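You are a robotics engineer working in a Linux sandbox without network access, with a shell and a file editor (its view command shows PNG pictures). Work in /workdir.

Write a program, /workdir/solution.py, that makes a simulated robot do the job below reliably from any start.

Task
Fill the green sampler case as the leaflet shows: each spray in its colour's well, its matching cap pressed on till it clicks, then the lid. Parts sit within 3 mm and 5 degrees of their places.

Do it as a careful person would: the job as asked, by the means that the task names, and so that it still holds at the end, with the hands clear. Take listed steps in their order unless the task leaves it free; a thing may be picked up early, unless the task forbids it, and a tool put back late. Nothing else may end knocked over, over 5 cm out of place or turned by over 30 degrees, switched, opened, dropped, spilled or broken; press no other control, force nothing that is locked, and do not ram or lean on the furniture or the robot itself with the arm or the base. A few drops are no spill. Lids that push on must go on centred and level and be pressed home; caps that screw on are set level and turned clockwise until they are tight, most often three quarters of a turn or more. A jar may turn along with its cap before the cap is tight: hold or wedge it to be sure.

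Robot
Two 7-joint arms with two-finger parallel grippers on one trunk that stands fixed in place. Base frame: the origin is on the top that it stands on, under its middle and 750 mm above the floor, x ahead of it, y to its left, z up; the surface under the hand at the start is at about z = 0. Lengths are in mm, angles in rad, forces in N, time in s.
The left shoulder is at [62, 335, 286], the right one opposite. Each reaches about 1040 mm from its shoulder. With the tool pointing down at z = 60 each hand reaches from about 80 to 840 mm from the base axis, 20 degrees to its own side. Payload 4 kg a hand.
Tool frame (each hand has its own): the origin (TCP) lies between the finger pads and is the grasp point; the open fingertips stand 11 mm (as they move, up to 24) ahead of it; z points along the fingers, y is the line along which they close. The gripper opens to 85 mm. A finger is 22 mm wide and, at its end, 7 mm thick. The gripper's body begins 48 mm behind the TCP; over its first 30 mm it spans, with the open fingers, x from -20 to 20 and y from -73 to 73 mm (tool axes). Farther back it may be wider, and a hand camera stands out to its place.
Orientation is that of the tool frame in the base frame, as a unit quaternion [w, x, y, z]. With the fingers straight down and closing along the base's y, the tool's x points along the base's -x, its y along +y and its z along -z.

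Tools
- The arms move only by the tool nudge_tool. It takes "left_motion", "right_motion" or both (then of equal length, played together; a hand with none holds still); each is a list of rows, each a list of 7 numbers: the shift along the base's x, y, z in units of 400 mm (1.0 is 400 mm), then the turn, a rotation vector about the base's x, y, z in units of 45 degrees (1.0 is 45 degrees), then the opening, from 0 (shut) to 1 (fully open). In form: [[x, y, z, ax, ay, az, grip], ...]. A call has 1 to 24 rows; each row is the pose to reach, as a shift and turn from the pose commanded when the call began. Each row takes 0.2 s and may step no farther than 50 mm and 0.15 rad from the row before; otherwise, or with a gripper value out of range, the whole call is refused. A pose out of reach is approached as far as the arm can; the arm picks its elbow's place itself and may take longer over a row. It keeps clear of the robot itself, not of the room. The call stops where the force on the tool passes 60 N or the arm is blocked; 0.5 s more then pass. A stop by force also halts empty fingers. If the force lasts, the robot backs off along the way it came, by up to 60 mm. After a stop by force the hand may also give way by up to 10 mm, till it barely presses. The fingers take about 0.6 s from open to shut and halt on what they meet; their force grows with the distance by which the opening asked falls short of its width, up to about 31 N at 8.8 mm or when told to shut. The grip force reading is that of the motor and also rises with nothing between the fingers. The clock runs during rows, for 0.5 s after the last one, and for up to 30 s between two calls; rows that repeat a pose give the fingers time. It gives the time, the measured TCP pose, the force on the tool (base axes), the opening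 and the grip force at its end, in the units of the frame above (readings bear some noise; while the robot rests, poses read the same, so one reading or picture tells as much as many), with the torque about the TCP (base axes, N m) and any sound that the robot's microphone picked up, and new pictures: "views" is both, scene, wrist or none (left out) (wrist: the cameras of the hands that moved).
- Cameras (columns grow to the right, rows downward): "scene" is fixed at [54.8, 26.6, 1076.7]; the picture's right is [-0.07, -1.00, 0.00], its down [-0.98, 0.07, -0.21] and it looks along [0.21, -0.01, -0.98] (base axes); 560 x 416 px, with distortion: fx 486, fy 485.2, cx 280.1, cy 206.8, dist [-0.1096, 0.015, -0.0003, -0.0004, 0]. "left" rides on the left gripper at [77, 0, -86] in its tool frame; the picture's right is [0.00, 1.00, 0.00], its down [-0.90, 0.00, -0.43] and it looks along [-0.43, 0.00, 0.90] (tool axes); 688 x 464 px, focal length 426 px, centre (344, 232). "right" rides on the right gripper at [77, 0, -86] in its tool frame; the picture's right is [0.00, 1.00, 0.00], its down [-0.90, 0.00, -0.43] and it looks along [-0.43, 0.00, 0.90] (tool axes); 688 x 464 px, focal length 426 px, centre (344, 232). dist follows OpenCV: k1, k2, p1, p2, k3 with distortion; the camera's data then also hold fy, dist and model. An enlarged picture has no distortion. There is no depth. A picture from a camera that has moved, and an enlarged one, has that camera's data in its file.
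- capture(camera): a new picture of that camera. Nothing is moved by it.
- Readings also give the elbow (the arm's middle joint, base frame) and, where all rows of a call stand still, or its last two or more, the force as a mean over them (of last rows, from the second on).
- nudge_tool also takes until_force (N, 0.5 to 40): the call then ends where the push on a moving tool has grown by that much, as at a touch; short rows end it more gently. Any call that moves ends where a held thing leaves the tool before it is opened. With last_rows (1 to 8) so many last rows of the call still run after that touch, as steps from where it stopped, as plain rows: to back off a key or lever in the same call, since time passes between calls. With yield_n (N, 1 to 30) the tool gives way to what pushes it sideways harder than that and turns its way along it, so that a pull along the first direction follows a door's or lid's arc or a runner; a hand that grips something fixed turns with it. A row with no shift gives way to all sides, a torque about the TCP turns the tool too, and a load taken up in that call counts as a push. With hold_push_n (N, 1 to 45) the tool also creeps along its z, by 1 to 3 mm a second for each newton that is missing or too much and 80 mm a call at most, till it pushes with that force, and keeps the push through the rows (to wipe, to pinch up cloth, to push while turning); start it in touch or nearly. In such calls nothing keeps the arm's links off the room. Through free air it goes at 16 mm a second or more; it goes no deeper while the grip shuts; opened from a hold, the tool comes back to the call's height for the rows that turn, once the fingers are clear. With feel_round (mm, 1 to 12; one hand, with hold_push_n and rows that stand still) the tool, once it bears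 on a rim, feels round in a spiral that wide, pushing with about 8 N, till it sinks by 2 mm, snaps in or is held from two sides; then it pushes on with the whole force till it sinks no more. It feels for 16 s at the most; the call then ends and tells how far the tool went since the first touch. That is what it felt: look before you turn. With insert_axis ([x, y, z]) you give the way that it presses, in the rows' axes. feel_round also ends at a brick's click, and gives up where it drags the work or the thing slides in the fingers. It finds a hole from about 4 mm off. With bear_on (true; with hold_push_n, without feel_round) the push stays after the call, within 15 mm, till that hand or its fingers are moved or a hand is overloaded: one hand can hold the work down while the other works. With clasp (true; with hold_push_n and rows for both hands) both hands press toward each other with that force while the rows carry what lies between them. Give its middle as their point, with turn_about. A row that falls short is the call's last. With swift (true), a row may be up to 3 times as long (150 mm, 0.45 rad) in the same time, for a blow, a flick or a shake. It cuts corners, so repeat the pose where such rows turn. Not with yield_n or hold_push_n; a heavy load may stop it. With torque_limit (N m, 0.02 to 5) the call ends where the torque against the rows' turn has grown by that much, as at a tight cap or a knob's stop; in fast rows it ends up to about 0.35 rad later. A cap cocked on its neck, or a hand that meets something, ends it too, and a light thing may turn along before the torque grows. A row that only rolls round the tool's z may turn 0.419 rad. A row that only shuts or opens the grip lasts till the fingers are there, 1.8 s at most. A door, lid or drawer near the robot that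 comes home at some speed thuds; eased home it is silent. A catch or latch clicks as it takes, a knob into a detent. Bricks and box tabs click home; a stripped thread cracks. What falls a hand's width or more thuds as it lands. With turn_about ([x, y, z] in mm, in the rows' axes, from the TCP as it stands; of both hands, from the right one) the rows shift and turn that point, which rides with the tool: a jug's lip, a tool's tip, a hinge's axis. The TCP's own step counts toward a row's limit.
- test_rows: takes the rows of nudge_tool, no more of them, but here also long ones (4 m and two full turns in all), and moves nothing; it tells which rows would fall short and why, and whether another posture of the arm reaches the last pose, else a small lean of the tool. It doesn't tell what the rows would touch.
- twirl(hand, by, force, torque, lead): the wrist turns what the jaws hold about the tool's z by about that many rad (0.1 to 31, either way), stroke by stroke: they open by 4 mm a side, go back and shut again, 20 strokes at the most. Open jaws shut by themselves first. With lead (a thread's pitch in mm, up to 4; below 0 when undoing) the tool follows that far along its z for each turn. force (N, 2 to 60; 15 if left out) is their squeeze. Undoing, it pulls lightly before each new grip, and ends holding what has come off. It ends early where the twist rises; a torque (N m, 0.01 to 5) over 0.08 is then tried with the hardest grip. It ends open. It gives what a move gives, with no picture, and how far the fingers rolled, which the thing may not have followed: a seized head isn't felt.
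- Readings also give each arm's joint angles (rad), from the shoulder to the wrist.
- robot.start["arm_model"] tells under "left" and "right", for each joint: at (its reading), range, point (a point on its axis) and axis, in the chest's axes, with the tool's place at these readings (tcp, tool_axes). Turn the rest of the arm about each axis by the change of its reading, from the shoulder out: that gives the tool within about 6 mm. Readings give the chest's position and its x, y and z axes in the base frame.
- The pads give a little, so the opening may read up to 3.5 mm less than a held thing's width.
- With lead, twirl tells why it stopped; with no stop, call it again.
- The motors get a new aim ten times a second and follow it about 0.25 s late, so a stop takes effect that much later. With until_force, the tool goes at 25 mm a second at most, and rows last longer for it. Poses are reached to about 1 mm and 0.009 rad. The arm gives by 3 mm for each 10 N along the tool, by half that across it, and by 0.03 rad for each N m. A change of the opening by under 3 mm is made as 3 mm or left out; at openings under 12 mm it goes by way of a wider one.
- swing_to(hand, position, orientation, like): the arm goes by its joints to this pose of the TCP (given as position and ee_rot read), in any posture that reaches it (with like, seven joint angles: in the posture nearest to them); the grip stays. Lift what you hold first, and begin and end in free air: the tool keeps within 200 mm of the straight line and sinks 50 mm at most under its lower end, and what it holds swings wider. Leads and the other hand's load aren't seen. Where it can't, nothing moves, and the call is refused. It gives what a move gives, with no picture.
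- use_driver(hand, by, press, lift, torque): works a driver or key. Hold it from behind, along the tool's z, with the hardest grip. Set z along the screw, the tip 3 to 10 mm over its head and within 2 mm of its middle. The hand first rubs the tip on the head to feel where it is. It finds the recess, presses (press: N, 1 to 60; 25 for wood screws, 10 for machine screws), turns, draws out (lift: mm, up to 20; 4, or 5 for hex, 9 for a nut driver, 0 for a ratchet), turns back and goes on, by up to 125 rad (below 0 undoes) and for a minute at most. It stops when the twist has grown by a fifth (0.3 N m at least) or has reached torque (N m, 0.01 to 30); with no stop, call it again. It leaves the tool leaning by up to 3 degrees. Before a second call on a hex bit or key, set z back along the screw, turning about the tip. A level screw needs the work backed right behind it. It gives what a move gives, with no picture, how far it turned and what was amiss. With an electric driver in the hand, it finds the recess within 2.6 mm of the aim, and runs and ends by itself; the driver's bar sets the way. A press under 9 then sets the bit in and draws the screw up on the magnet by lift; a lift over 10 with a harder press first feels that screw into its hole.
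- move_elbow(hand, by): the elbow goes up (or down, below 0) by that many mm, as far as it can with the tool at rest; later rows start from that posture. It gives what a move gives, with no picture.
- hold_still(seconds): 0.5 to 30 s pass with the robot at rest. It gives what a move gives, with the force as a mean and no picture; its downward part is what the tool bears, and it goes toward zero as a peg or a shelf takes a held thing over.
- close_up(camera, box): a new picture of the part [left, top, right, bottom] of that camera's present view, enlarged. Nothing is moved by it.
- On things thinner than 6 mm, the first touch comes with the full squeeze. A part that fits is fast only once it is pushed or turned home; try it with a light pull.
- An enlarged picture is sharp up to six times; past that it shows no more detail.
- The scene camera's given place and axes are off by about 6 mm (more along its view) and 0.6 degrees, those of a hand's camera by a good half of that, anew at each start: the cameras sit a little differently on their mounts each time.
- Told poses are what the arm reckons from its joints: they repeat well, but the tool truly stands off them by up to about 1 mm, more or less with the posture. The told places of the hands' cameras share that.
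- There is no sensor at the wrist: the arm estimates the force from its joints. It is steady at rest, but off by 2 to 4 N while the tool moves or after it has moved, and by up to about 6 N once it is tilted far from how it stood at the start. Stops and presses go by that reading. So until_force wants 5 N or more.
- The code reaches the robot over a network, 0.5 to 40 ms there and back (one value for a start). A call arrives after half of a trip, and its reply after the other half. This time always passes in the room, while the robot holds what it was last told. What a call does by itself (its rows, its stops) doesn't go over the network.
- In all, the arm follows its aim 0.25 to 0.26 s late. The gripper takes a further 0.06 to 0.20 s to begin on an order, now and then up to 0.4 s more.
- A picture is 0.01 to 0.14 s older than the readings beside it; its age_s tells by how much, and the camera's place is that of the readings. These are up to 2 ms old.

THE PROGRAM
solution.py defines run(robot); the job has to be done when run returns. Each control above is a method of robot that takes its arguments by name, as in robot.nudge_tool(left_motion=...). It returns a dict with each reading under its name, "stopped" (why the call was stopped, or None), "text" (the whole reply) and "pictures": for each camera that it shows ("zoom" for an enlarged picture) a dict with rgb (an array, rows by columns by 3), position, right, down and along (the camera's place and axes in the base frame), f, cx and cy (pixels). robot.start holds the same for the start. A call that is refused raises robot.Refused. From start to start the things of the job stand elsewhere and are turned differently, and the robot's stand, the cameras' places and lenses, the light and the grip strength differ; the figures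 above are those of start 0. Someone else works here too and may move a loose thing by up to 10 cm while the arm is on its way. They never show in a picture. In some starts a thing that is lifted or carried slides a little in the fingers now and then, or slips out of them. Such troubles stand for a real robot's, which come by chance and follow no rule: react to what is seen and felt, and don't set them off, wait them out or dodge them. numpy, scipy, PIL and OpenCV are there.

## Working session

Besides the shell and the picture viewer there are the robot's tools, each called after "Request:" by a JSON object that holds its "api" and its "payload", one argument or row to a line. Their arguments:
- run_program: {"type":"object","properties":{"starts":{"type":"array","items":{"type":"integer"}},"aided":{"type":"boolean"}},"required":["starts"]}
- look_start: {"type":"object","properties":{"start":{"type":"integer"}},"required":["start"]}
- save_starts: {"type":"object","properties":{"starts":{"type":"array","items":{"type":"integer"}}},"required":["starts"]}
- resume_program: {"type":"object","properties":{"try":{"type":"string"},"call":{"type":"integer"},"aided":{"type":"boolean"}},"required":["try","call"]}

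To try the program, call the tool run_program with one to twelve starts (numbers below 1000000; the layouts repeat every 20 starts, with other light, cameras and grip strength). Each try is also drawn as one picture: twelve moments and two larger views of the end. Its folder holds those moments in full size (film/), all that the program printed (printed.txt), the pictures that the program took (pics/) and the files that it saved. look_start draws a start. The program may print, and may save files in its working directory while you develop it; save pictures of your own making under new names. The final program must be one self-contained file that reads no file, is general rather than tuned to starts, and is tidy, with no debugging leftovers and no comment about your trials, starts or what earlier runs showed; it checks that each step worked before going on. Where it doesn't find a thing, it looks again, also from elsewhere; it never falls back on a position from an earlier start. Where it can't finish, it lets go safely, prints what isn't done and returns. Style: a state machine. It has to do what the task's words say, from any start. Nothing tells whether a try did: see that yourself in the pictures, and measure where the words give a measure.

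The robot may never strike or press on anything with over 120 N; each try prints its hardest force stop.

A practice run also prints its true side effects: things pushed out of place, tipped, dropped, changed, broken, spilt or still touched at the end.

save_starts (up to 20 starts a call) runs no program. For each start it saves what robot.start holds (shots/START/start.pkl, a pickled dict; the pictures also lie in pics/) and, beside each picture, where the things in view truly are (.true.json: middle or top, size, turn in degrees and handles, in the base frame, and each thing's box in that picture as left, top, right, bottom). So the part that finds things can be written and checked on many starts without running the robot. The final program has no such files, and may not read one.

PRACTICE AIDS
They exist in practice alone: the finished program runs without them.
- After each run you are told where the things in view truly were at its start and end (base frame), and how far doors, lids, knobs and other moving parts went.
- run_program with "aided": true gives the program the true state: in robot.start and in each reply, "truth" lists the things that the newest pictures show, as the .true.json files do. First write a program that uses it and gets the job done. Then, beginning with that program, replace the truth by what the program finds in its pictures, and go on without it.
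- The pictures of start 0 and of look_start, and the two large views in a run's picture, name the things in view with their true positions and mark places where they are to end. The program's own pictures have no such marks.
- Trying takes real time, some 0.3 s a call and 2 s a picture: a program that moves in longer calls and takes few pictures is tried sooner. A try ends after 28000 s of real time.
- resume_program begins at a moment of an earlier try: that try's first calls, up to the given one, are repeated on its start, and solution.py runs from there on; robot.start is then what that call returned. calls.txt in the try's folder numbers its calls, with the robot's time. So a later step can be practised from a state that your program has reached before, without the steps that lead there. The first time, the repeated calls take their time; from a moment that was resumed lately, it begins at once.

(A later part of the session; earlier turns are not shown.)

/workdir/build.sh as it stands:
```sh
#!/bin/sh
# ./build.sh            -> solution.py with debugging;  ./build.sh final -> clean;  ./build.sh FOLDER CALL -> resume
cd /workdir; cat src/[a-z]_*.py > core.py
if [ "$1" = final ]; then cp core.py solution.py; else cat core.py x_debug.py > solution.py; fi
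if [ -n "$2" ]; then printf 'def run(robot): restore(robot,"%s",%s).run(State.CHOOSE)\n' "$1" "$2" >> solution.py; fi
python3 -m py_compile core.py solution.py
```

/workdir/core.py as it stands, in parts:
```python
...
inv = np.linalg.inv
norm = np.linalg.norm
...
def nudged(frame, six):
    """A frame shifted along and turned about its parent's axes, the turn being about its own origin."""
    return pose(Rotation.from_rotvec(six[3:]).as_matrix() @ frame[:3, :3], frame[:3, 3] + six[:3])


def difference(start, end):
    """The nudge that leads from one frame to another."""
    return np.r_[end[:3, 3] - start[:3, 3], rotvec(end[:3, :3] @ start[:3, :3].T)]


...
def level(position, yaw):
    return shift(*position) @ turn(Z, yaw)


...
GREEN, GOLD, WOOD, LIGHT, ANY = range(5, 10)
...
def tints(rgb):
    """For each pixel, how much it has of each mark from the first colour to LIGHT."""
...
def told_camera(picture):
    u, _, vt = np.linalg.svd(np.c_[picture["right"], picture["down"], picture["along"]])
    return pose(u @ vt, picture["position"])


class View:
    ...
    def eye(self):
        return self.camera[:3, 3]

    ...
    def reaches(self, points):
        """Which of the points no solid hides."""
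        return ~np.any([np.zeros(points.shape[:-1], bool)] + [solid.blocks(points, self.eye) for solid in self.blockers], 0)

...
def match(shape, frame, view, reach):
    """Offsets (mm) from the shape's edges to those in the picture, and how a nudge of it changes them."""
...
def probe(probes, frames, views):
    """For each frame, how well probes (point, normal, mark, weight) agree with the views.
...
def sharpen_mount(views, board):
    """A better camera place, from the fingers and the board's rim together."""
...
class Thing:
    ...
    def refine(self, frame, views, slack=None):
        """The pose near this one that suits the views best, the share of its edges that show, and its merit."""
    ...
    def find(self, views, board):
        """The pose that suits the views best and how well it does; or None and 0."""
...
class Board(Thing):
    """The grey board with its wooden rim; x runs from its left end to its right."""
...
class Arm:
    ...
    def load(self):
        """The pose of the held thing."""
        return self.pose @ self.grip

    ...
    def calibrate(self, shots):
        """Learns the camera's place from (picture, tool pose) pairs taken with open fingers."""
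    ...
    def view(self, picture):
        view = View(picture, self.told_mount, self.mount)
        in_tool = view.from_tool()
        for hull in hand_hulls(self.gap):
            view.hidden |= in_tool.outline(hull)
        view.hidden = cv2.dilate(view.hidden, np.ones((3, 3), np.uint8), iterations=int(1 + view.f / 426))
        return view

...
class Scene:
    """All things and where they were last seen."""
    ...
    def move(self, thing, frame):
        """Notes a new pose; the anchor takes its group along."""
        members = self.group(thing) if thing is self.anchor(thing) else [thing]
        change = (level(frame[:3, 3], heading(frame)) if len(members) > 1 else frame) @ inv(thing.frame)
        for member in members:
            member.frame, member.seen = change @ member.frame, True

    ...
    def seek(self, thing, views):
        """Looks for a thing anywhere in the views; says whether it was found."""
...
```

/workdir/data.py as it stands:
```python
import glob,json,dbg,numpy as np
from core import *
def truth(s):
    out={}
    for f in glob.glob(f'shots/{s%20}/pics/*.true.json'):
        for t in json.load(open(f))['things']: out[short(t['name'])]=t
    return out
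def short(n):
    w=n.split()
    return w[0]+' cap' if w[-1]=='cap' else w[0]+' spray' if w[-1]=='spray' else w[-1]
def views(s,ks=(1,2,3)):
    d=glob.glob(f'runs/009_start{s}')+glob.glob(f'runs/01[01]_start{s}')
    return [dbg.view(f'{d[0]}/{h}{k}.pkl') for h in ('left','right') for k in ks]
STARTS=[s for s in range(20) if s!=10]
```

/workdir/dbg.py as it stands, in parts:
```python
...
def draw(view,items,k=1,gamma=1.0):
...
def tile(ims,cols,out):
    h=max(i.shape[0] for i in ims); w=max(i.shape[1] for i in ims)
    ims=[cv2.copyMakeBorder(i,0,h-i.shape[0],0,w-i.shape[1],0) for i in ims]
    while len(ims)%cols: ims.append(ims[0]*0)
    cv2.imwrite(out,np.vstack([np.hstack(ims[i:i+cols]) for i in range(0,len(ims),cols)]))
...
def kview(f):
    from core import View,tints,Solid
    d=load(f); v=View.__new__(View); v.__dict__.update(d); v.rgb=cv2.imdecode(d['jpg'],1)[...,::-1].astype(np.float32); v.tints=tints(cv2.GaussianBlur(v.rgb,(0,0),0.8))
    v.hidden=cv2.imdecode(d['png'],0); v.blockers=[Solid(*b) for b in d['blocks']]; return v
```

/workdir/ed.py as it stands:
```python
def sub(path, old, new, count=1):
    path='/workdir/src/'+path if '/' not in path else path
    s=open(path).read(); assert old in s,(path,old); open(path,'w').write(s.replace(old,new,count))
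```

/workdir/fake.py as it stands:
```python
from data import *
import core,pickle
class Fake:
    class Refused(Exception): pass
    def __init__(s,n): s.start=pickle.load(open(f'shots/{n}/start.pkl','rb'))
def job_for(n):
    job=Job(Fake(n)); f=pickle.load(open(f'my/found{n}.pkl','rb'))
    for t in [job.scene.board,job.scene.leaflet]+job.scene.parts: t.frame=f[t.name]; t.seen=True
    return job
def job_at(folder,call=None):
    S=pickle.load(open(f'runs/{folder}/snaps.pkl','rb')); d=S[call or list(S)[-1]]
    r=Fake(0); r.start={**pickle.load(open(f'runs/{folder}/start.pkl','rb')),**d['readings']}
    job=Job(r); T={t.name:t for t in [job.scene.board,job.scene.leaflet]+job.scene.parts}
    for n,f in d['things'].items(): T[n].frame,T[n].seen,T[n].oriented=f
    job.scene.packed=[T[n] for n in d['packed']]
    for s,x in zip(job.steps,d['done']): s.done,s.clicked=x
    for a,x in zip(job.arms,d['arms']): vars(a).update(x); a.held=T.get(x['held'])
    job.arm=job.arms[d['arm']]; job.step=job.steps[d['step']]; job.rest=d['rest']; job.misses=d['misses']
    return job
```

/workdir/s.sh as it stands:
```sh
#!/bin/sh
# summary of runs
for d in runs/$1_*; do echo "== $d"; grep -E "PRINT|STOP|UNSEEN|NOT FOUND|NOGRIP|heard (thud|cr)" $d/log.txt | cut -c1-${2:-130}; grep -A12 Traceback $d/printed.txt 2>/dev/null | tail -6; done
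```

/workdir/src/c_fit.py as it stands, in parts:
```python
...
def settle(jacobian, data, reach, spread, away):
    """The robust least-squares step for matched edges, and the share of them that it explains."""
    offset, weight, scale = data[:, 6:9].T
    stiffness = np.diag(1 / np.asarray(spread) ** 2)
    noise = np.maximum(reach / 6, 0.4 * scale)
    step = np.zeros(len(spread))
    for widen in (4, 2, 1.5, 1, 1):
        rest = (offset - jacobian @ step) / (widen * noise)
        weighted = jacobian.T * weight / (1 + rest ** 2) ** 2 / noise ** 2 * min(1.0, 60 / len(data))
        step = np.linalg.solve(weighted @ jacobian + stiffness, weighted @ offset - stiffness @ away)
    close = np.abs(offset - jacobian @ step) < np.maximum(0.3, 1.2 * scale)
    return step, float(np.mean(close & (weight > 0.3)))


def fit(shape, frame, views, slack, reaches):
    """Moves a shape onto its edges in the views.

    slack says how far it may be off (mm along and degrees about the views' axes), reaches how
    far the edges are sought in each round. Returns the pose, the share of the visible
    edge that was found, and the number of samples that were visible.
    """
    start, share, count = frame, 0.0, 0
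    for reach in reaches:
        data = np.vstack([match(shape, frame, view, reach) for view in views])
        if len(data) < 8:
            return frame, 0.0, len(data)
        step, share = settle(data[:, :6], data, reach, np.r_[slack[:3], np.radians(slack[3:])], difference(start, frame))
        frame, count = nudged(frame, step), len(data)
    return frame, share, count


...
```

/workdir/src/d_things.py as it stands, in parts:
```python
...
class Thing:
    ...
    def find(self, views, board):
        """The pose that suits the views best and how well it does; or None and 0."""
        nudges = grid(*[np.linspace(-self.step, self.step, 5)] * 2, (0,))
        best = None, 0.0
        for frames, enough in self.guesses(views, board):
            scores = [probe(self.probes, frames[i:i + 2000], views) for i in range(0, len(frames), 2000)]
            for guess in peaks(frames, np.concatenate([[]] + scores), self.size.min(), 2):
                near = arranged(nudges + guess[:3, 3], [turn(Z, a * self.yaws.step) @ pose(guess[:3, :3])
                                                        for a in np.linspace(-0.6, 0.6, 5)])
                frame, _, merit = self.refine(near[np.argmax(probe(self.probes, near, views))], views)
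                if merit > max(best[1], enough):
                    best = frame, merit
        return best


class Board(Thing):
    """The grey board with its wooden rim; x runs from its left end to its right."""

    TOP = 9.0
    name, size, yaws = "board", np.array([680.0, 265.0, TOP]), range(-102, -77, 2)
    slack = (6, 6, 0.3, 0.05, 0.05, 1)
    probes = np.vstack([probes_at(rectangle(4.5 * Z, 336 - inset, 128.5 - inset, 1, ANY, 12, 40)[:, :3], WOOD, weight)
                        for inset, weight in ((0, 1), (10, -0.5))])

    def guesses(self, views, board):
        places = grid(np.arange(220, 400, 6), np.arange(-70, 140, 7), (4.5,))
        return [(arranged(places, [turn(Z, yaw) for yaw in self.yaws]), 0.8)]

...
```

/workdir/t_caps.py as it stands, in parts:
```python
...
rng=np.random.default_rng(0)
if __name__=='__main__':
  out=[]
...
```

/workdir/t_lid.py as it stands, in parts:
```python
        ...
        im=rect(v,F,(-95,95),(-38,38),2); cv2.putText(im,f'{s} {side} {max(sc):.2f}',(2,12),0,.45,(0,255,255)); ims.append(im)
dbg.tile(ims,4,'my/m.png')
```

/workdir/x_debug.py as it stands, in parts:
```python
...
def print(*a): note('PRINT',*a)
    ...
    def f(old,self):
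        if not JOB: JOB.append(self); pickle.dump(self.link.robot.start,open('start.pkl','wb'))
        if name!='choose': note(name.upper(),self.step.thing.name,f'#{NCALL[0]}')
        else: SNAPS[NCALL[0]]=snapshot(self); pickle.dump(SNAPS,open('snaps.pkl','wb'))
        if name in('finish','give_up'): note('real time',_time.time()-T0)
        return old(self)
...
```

```bash
cd /workdir; cat > t_survey.py <<'E'
from fake import *
import sys,glob,json,time
np.set_printoptions(precision=1,suppress=True,linewidth=170)
def pic(f):
    d=json.load(open(f[:-4]+'.json')); d['rgb']=cv2.imread(f)[...,::-1]; return d
def survey_views(folder):
    S=pickle.load(open(f'runs/{folder}/snaps.pkl','rb')); job=job_at(folder,min(S)); views={}
    for arm in job.arms:
        fs=[f for f in sorted(glob.glob(f'runs/{folder}/pics/*_{arm.name}.png')) if 0<int(f.split('/')[-1][:3])<=min(S)+1][:4]
        shots=[(pic(f),told_camera(pic(f))@inv(arm.told_mount)) for f in fs]
        arm.calibrate(shots); views[arm]=[arm.view(p) for p,_ in shots[1:]]
    return job,views
if __name__=='__main__':
    job,views=survey_views(sys.argv[1]); ov=[v[0] for v in views.values()]
    b=Board(); f,m=b.find(ov,None); print(f[:3,3],m)
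    g=level((310.8,55.7,4.5),-91.5); print(b.refine(g,ov)[1:],probe(b.probes,np.array([f,g]),ov))
    ims=[dbg.draw(v,[(b.edges,f,(0,0,255)),(b.edges,g,(0,255,0))]) for v in ov]+[np.repeat((255*v.tints[...,WOOD:WOOD+1]).astype(np.uint8),3,2) for v in ov]
    dbg.tile(ims,2,'my/m.png')
E
python3 t_survey.py 039_start24
```

```text
[314.5 129.6   4.3] 1.2135602587542278
(0.9198813056379822, np.float64(1.470296821484998)) [0.4 0.5]
```

View /workdir/my/m.png

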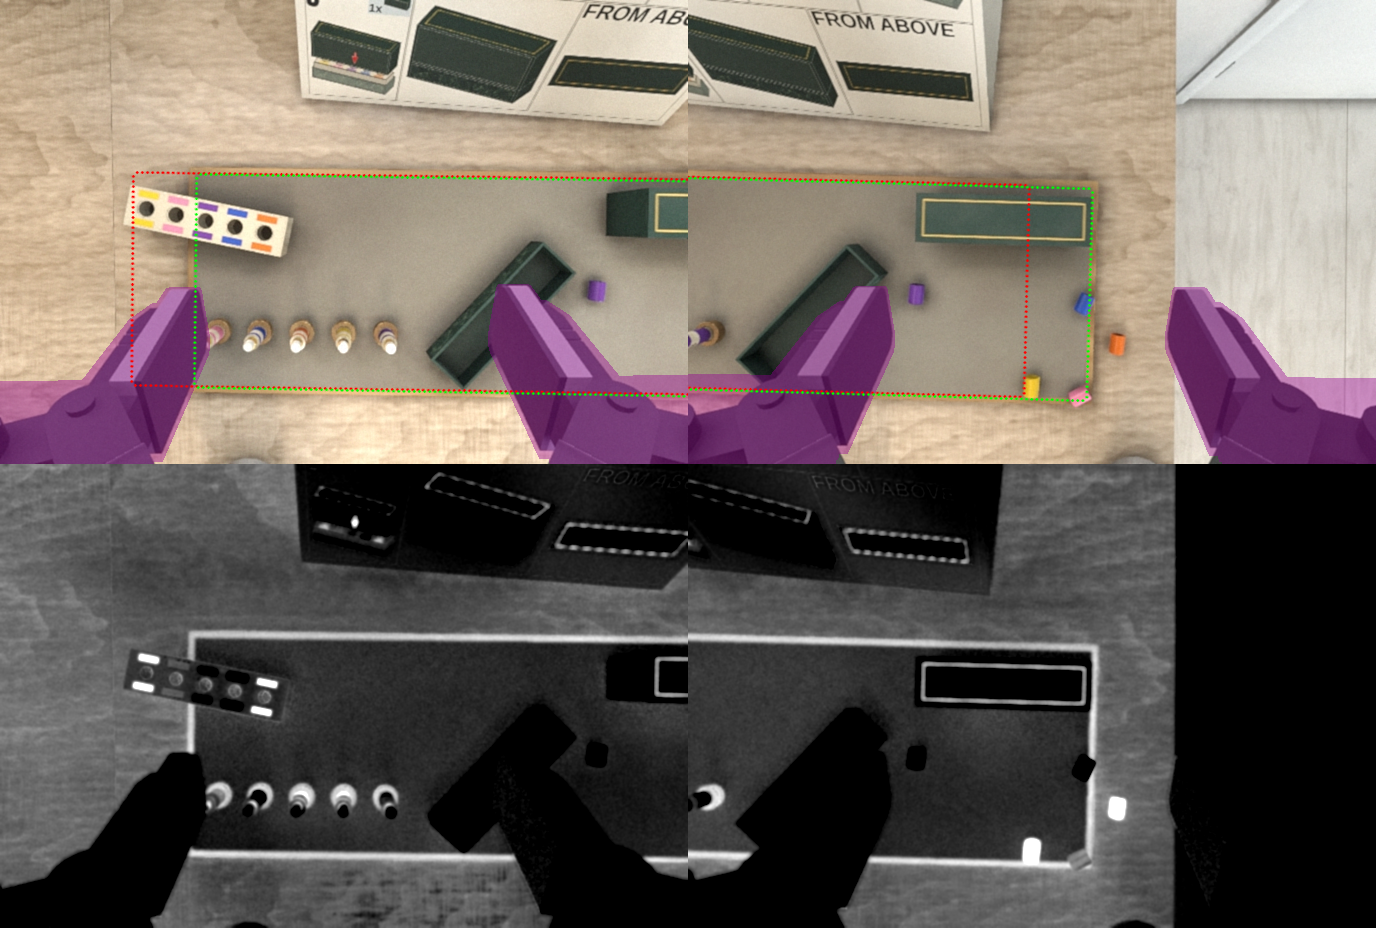

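```bash
cd /workdir; cat > t_weak.py <<'E'
from data import *
import re,collections,pickle,scipy.linalg as sl,sys
def weakest(shape,frame,views,reach):
    data=np.vstack([match(shape,frame,v,reach) for v in views])
    if len(data)<8: return None
    close=(np.abs(data[:,6])<np.maximum(0.3,1.2*data[:,8]))&(data[:,7]>0.3)
    p=data[:,:3]; e=3*np.eye(3)
    w=np.linalg.eigvals(np.linalg.solve(p.T@p+e,p[close].T@p[close]+e)).real.min()
    x=(p@frame[:3,0])**2
    return close.mean(),w,(x@close+3)/(x.sum()+3)
T={t.name:t for t in Scene().parts}; S=collections.defaultdict(list)
for d in sorted(glob.glob('runs/039_*')+glob.glob('runs/038_*')):
    for line in open(d+'/log.txt'):
        m=re.match(r'\d+\s+see (.*?) (\d\.\d\d) (\S+) \[.*?\] err \[(.*?)\] (k.*)',line)
        if not m: continue
        th=T[m[1]]; err=np.array(m[4].split(),float)
        if th.round and len(S[m[1].split()[-1]])>150: continue
        vs=[dbg.kview(f'{d}/{k}_see.pkl') for k in m[5].split()]
        r=weakest(th.edges,vs[0].frame,vs,th.reaches[-1])
        if r is None: continue
        if norm(err)<4: 
            S[m[1].split()[-1]].append(r)
            if not th.round and r[1]<0.5: print('low',d,line[:100].strip(),m[5],np.round(r,2))
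        else: print('wrong',d,m[1],err,np.round(r,2))
for k,a in S.items(): print(k,len(a)); print(np.percentile(a,[0,2,10,50],axis=0).round(2).T)
E
python3 t_weak.py
```

```text
wrong runs/038_start20 yellow cap [-0.  -4.7  2.9] [0.6  0.54 0.62]
wrong runs/038_start20 yellow cap [0.1 3.2 2.7] [0.47 0.44 0.45]
wrong runs/038_start20 yellow cap [-0.4  3.8  2.8] [0.51 0.51 0.51]
wrong runs/038_start20 yellow cap [-1.1  3.   2.7] [0.46 0.43 0.44]
wrong runs/038_start20 yellow cap [ 0.  -4.7  2.9] [0.56 0.54 0.57]
wrong runs/038_start22 yellow cap [0.9 3.5 3. ] [0.46 0.36 0.37]
wrong runs/038_start22 yellow cap [1.2 3.4 3. ] [0.42 0.33 0.34]
wrong runs/038_start24 pink cap [ 3.2 -5.  -8.5] [0.49 0.42 0.61]
wrong runs/038_start24 pink cap [ 3.1 -3.5 -8.4] [0.52 0.43 0.45]
wrong runs/038_start24 pink cap [ 1.2 -0.2 -8.3] [0.56 0.43 0.96]
wrong runs/038_start24 pink cap [ 3.  -3.3 -9.4] [0.5  0.42 0.42]
wrong runs/038_start24 pink cap [ 2.3 -2.2 -9.3] [0.51 0.44 0.7 ]
wrong runs/038_start24 pink cap [ 3.2 -3.2 -9.4] [0.51 0.43 0.43]
wrong runs/038_start24 pink cap [ 2.  -4.1 -9.4] [0.5  0.42 0.43]
wrong runs/038_start24 pink cap [ 3.2 -3.7 -9.4] [0.51 0.43 0.43]
wrong runs/038_start24 pink cap [ 1.8 -4.2 -9.4] [0.45 0.43 0.48]
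wrong runs/038_start28 case [ 1.8  0.1 -4.8] [1. 1. 1.]
wrong runs/038_start28 case [ 1.5  0.1 -4.9] [1. 1. 1.]
wrong runs/039_start25 lid [-29.1  -0.7  -1. ] [0.74 0.09 0.11]
wrong runs/039_start25 lid [-29.   -0.8  -0.7] [0.96 0.14 0.14]
insert 217
[[0.81 0.89 0.94 0.99]
 [0.7  0.87 0.92 0.99]
 [0.72 0.93 1.   1.  ]]
case 24
[[0.9  0.91 0.93 0.98]
 [0.56 0.65 0.76 0.94]
 [0.58 0.66 0.77 0.94]]
spray 151
[[0.63 0.67 0.74 0.86]
 [0.43 0.53 0.64 0.79]
 [0.75 0.79 0.89 0.99]]
cap 151
[[0.46 0.55 0.78 0.97]
 [0.38 0.45 0.68 0.95]
 [0.53 0.71 0.91 0.98]]
lid 58
[[0.97 0.98 0.99 1.  ]
 [0.9  0.93 0.97 1.  ]
 [0.95 0.96 0.99 1.  ]]
```

```bash
cd /workdir; python3 - <<'E'
from ed import sub
sub('c_fit.py','''"""The robust least-squares step for matched edges, and the share of them that it explains."""''','''"""The robust least-squares step for matched edges, and which of them it explains."""''')
sub('c_fit.py','''    close = np.abs(offset - jacobian @ step) < np.maximum(0.3, 1.2 * scale)
    return step, float(np.mean(close & (weight > 0.3)))
''','''    return step, (np.abs(offset - jacobian @ step) < np.maximum(0.3, 1.2 * scale)) & (weight > 0.3)


def agreement(pushes, found):
    """The share of the edges that were found; less if those that fix one direction, like a box's ends, were missed."""
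    hold, found_hold = (p.T @ p + 3 * np.eye(3) for p in (pushes, pushes[found]))
    return min(found.mean(), np.linalg.eigvals(np.linalg.solve(hold, found_hold)).real.min() + 0.3)
''')
sub('c_fit.py','''        step, share = settle(data[:, :6], data, reach, np.r_[slack[:3], np.radians(slack[3:])], difference(start, frame))
        frame, count = nudged(frame, step), len(data)
    return frame, share, count''','''        step, found = settle(data[:, :6], data, reach, np.r_[slack[:3], np.radians(slack[3:])], difference(start, frame))
        frame = nudged(frame, step)
    return frame, agreement(data[:, :3], found), len(data)''')
sub('c_fit.py','''    start, share, count = frame, 0.0, 0
''','''    start = frame
''')
sub('d_things.py','''np.concatenate([[]] + scores), self.size.min(), 2):''','''np.concatenate([[]] + scores), min(self.size[1], 25), 2 if self.round else 6):''')
sub('d_things.py','''np.array([680.0, 265.0, TOP]), range(-102, -77, 2)''','''np.array([680.0, 265.0, TOP]), range(-102, -77)''')
E
./build.sh; grep -E "case|PRINT" runs/038_start28/log.txt | head -12 | cut -c1-150
cat > t_survey2.py <<'E'
from t_survey import *
for folder in sys.argv[1:]:
    folder=folder.split('/')[-1]; n=int(folder.split('start')[1]); t0=time.time()
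    job,views=survey_views(folder); scene=job.scene; ref={t.name:t.frame for t in [scene.board,scene.leaflet]+scene.parts}
    sc=Scene(); ov=[v[0] for v in views.values()]; ev=sum(views.values(),[]); line=folder
    for fx in (sc.board,sc.leaflet):
        f,m=fx.find(ov,None); line+=f' {fx.name} {m:.2f}'
        if f is not None: sc.move(fx,f)
    for a in job.arms: a.mount=sharpen_mount(views[a],sc.board)
    f,sh,m=sc.board.refine(sc.board.frame,ev); sc.board.frame=f; line+=f' sh {sh:.2f}'
    for th in sc.parts: sc.seek(th,ev)
    for th in [sc.board,sc.leaflet]+sc.parts:
        if not th.seen: line+=f' | {th.name} MISSING'
        elif norm(th.place-ref[th.name][:3,3])>2.5: line+=f' | {th.name} {th.place-ref[th.name][:3,3]}'
    print(line,f'{time.time()-t0:.0f}s',flush=True)
E
(python3 t_survey2.py runs/039_* runs/037_start1* > my/a.txt 2>&1 &  python3 t_survey2.py runs/038_* runs/037_start[3-8] > my/b.txt 2>&1; wait); cat my/a.txt my/b.txt
```

```text
91   see case 1.00 1.47 [ 1.7  0.4 -4.4 -0.   0.1  0.1] err [ 1.8  0.1 -4.8] k003
104 PRINT Trouble: the insert stuck on its way home.
109   see case 1.00 1.52 [ 0.7  3.  -0.1  0.   0.   0.2] err [ 1.5  0.1 -4.9] k007
122 PRINT Trouble: the insert stuck on its way home.
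131   see case 1.00 1.37 [-1.   2.6  3.  -0.   0.   0.1] err [-0.5  0.7 -1.9] k011
164 PRINT Trouble: the yellow spray is not where it was.
465 PRINT Trouble: the pink cap is not where it was.
487 PRINT Trouble: the open end of the pink cap is in doubt.
576 PRINT Trouble: the left arm finds no free way.
577 PRINT Trouble: the left arm finds no free way.
579 PRINT Trouble: the left arm finds no free way.
581 PRINT Trouble: the left arm finds no free way.
039_start20 board 1.46 leaflet 1.81 sh 0.76 39s
039_start21 board 1.37 leaflet 1.52 sh 0.90 38s
039_start22 board 1.51 leaflet 1.70 sh 0.94 32s
039_start24 board 1.47 leaflet 1.61 sh 0.85 | board [ -1.8 -72.5   0. ] | blue spray [-70.2 311.   43.6] | orange spray [-71.3 262.9  43.6] | pink cap [ 5.  -0.2  8.8] | blue cap [3.3 1.3 8.8] 34s
039_start25 board 1.46 leaflet 1.80 sh 0.81 37s
039_start28 board 1.45 leaflet 1.60 sh 0.94 | purple cap [-5.3 -4.5 -2.5] 34s
039_start29 board 1.18 leaflet 1.46 sh 0.78 43s
039_start31 board 1.52 leaflet 1.78 sh 0.95 36s
039_start34 board 1.41 leaflet 1.88 sh 0.88 41s
039_start35 board 1.42 leaflet 1.92 sh 0.70 32s
039_start36 board 1.24 leaflet 1.77 sh 0.66 38s
039_start37 board 1.38 leaflet 1.61 sh 0.86 39s
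037_start10 board 1.36 leaflet 1.79 sh 0.86 25s
037_start11 board 1.46 leaflet 1.55 sh 0.84 | lid [-0.7  2.5 -0.3] 33s
037_start14 board 1.48 leaflet 1.86 sh 0.82 40s
037_start15 board 1.47 leaflet 1.74 sh 0.89 | orange cap [-1.5 -1.5 -2.5] 29s
038_start20 board 1.45 leaflet 1.88 sh 0.82 37s
038_start22 board 1.51 leaflet 1.63 sh 0.93 36s
038_start24 board 1.46 leaflet 1.60 sh 0.84 | board [ -2.  -72.7  -0. ] | blue spray [-70.2 311.6  43.5] | orange spray [-71.2 263.1  43.8] | pink cap [4.6 0.5 8.7] | blue cap [2.6 0.4 8.7] 33s
038_start27 board 1.52 leaflet 1.65 sh 0.91 31s
038_start28 board 1.45 leaflet 1.65 sh 0.95 | purple cap [-1.7 -0.1 -2.5] 35s
038_start29 board 1.20 leaflet 1.74 sh 0.79 43s
038_start32 board 1.29 leaflet 1.59 sh 0.78 34s
038_start33 board 1.40 leaflet 1.64 sh 0.88 34s
038_start36 board 1.24 leaflet 1.72 sh 0.68 36s
038_start37 board 1.38 leaflet 1.63 sh 0.83 37s
038_start38 board 1.35 leaflet 1.72 sh 0.85 36s
038_start39 board 1.48 leaflet 1.88 sh 0.68 35s
037_start3 board 1.51 leaflet 1.61 sh 0.93 32s
037_start5 board 1.24 leaflet 1.63 sh 0.70 | case [ 0.3  1.9 -1.8] | yellow spray [ 2.1  1.5 -0.5] | purple spray [ 2.2  2.3 -0.6] 29s
037_start6 board 1.30 leaflet 1.82 sh 0.92 34s
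037_start8 board 1.46 leaflet 1.82 sh 0.90 | purple cap [ 4.6 -0.2  2.6] 32s
```

```bash
cd /workdir; grep -B4 -A2 "out of reach" runs/039_start24/log.txt | cut -c1-150; ./s.sh 039 110 | grep -v "filled"
```

```text
737   see pink cap 0.42 0.90 [-0.   0.   0.1  0.   0.   0. ] err [ 2.  -3.7 -9.3] k093 k094
737   bore 0.0075692013 [-0.5  0.9  0. ]
737 PICK pink cap #330
737   plan left lean 90 1.11 rest [360.  120.   17.5] [0.9 0.5 0. ] cpu 2
747 PRINT Trouble: the left arm stopped short (out of reach).
747 RECOVER pink cap #333
749 PICK pink cap #335
749   plan left lean 90 1.13 rest [360.   80.   17.5] [0.5 0.9 0. ] cpu 2
762 PRINT Trouble: the left arm stopped short (out of reach).
762 GIVE_UP pink cap #338
762 real time 1286.61
== runs/039_start20
417   UNSEEN pink cap 0.04 0.01 [-0.7 -3.4 -0.  -0.   0.  -1.2] err [-57.1 -19.9  -1.3] k057
417 PRINT Trouble: the pink cap is not where it was.
677 PRINT Trouble: the purple cap did not go home.
== runs/039_start21
== runs/039_start22
104 STOP stopped in row 5 (left hand): the held thing left the tool; the commanded pose is now the measured on
104 PRINT Trouble: the left arm stopped short (stopped in row 5 (left hand): the held thing left the tool; the
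507 STOP stopped in row 7 (right hand): the held thing left the tool; the commanded pose is now the measured o
510   UNSEEN pink cap 0.00 -0.03 [0. 0. 0. 0. 0. 0.] err [23.  47.  -0.5] k069
510 PRINT Trouble: the pink cap is not where it was.
760   UNSEEN blue cap 0.00 -0.03 [-0.4  0.1  0.   0.  -0.  -0.7] err [-56.7  82.3  -1.1] k105
760 PRINT Trouble: the blue cap is not where it was.
== runs/039_start24
42   NOT FOUND blue spray 0.64
42   NOT FOUND orange spray 0.62
461   UNSEEN pink cap 0.34 0.67 [-0.  -0.  -0.1  0.   0.   0. ] err [-0.3 -0.9 -8.6] k060 k061
461 PRINT Trouble: the pink cap is not where it was.
476 PRINT Trouble: the open end of the pink cap is in doubt.
490 PRINT Trouble: the open end of the pink cap is in doubt.
531 PRINT Trouble: the hand met something on its way to the pink cap.
553   UNSEEN pink cap 0.35 0.66 [-0.6  1.   0.  -0.  -0.  -0. ] err [-1.   3.8 -9.5] k075 k076
553 PRINT Trouble: the pink cap is not where it was.
606   UNSEEN pink cap 0.32 0.69 [ 0.4  1.1 -0.  -0.  -0.  -0.1] err [-1.5  1.4 -9.5] k080 k081
606 PRINT Trouble: the pink cap is not where it was.
711   UNSEEN pink cap 0.30 0.60 [ 0. -0.  0. -0. -0. -0.] err [-1.5  0.8 -9.4] k088 k089
711 PRINT Trouble: the pink cap is not where it was.
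747 PRINT Trouble: the left arm stopped short (out of reach).
762 PRINT Trouble: the left arm stopped short (out of reach).
775 PRINT Not in place: pink cap, purple cap, blue cap, orange cap, lid.
== runs/039_start25
766   UNSEEN lid 0.38 0.64 [-1.9 -8.6 -4.7  5.6 -3.5  1.2] err [-92.8  -1.6   2.4] k108
766 PRINT Trouble: the lid is not where it was.
795 PRINT Trouble: the lid met something on its way down.
809 PRINT Trouble: the lid met something on its way down.
820 PRINT Trouble: the lid met something on its way down.
== runs/039_start28
== runs/039_start29
== runs/039_start31
== runs/039_start34
== runs/039_start35
== runs/039_start36
== runs/039_start37
439   UNSEEN pink cap 0.06 0.03 [ 2.5 -0.6  0.  -0.   0.  -1.3]  k062
439 PRINT Trouble: the pink cap is not where it was.
```

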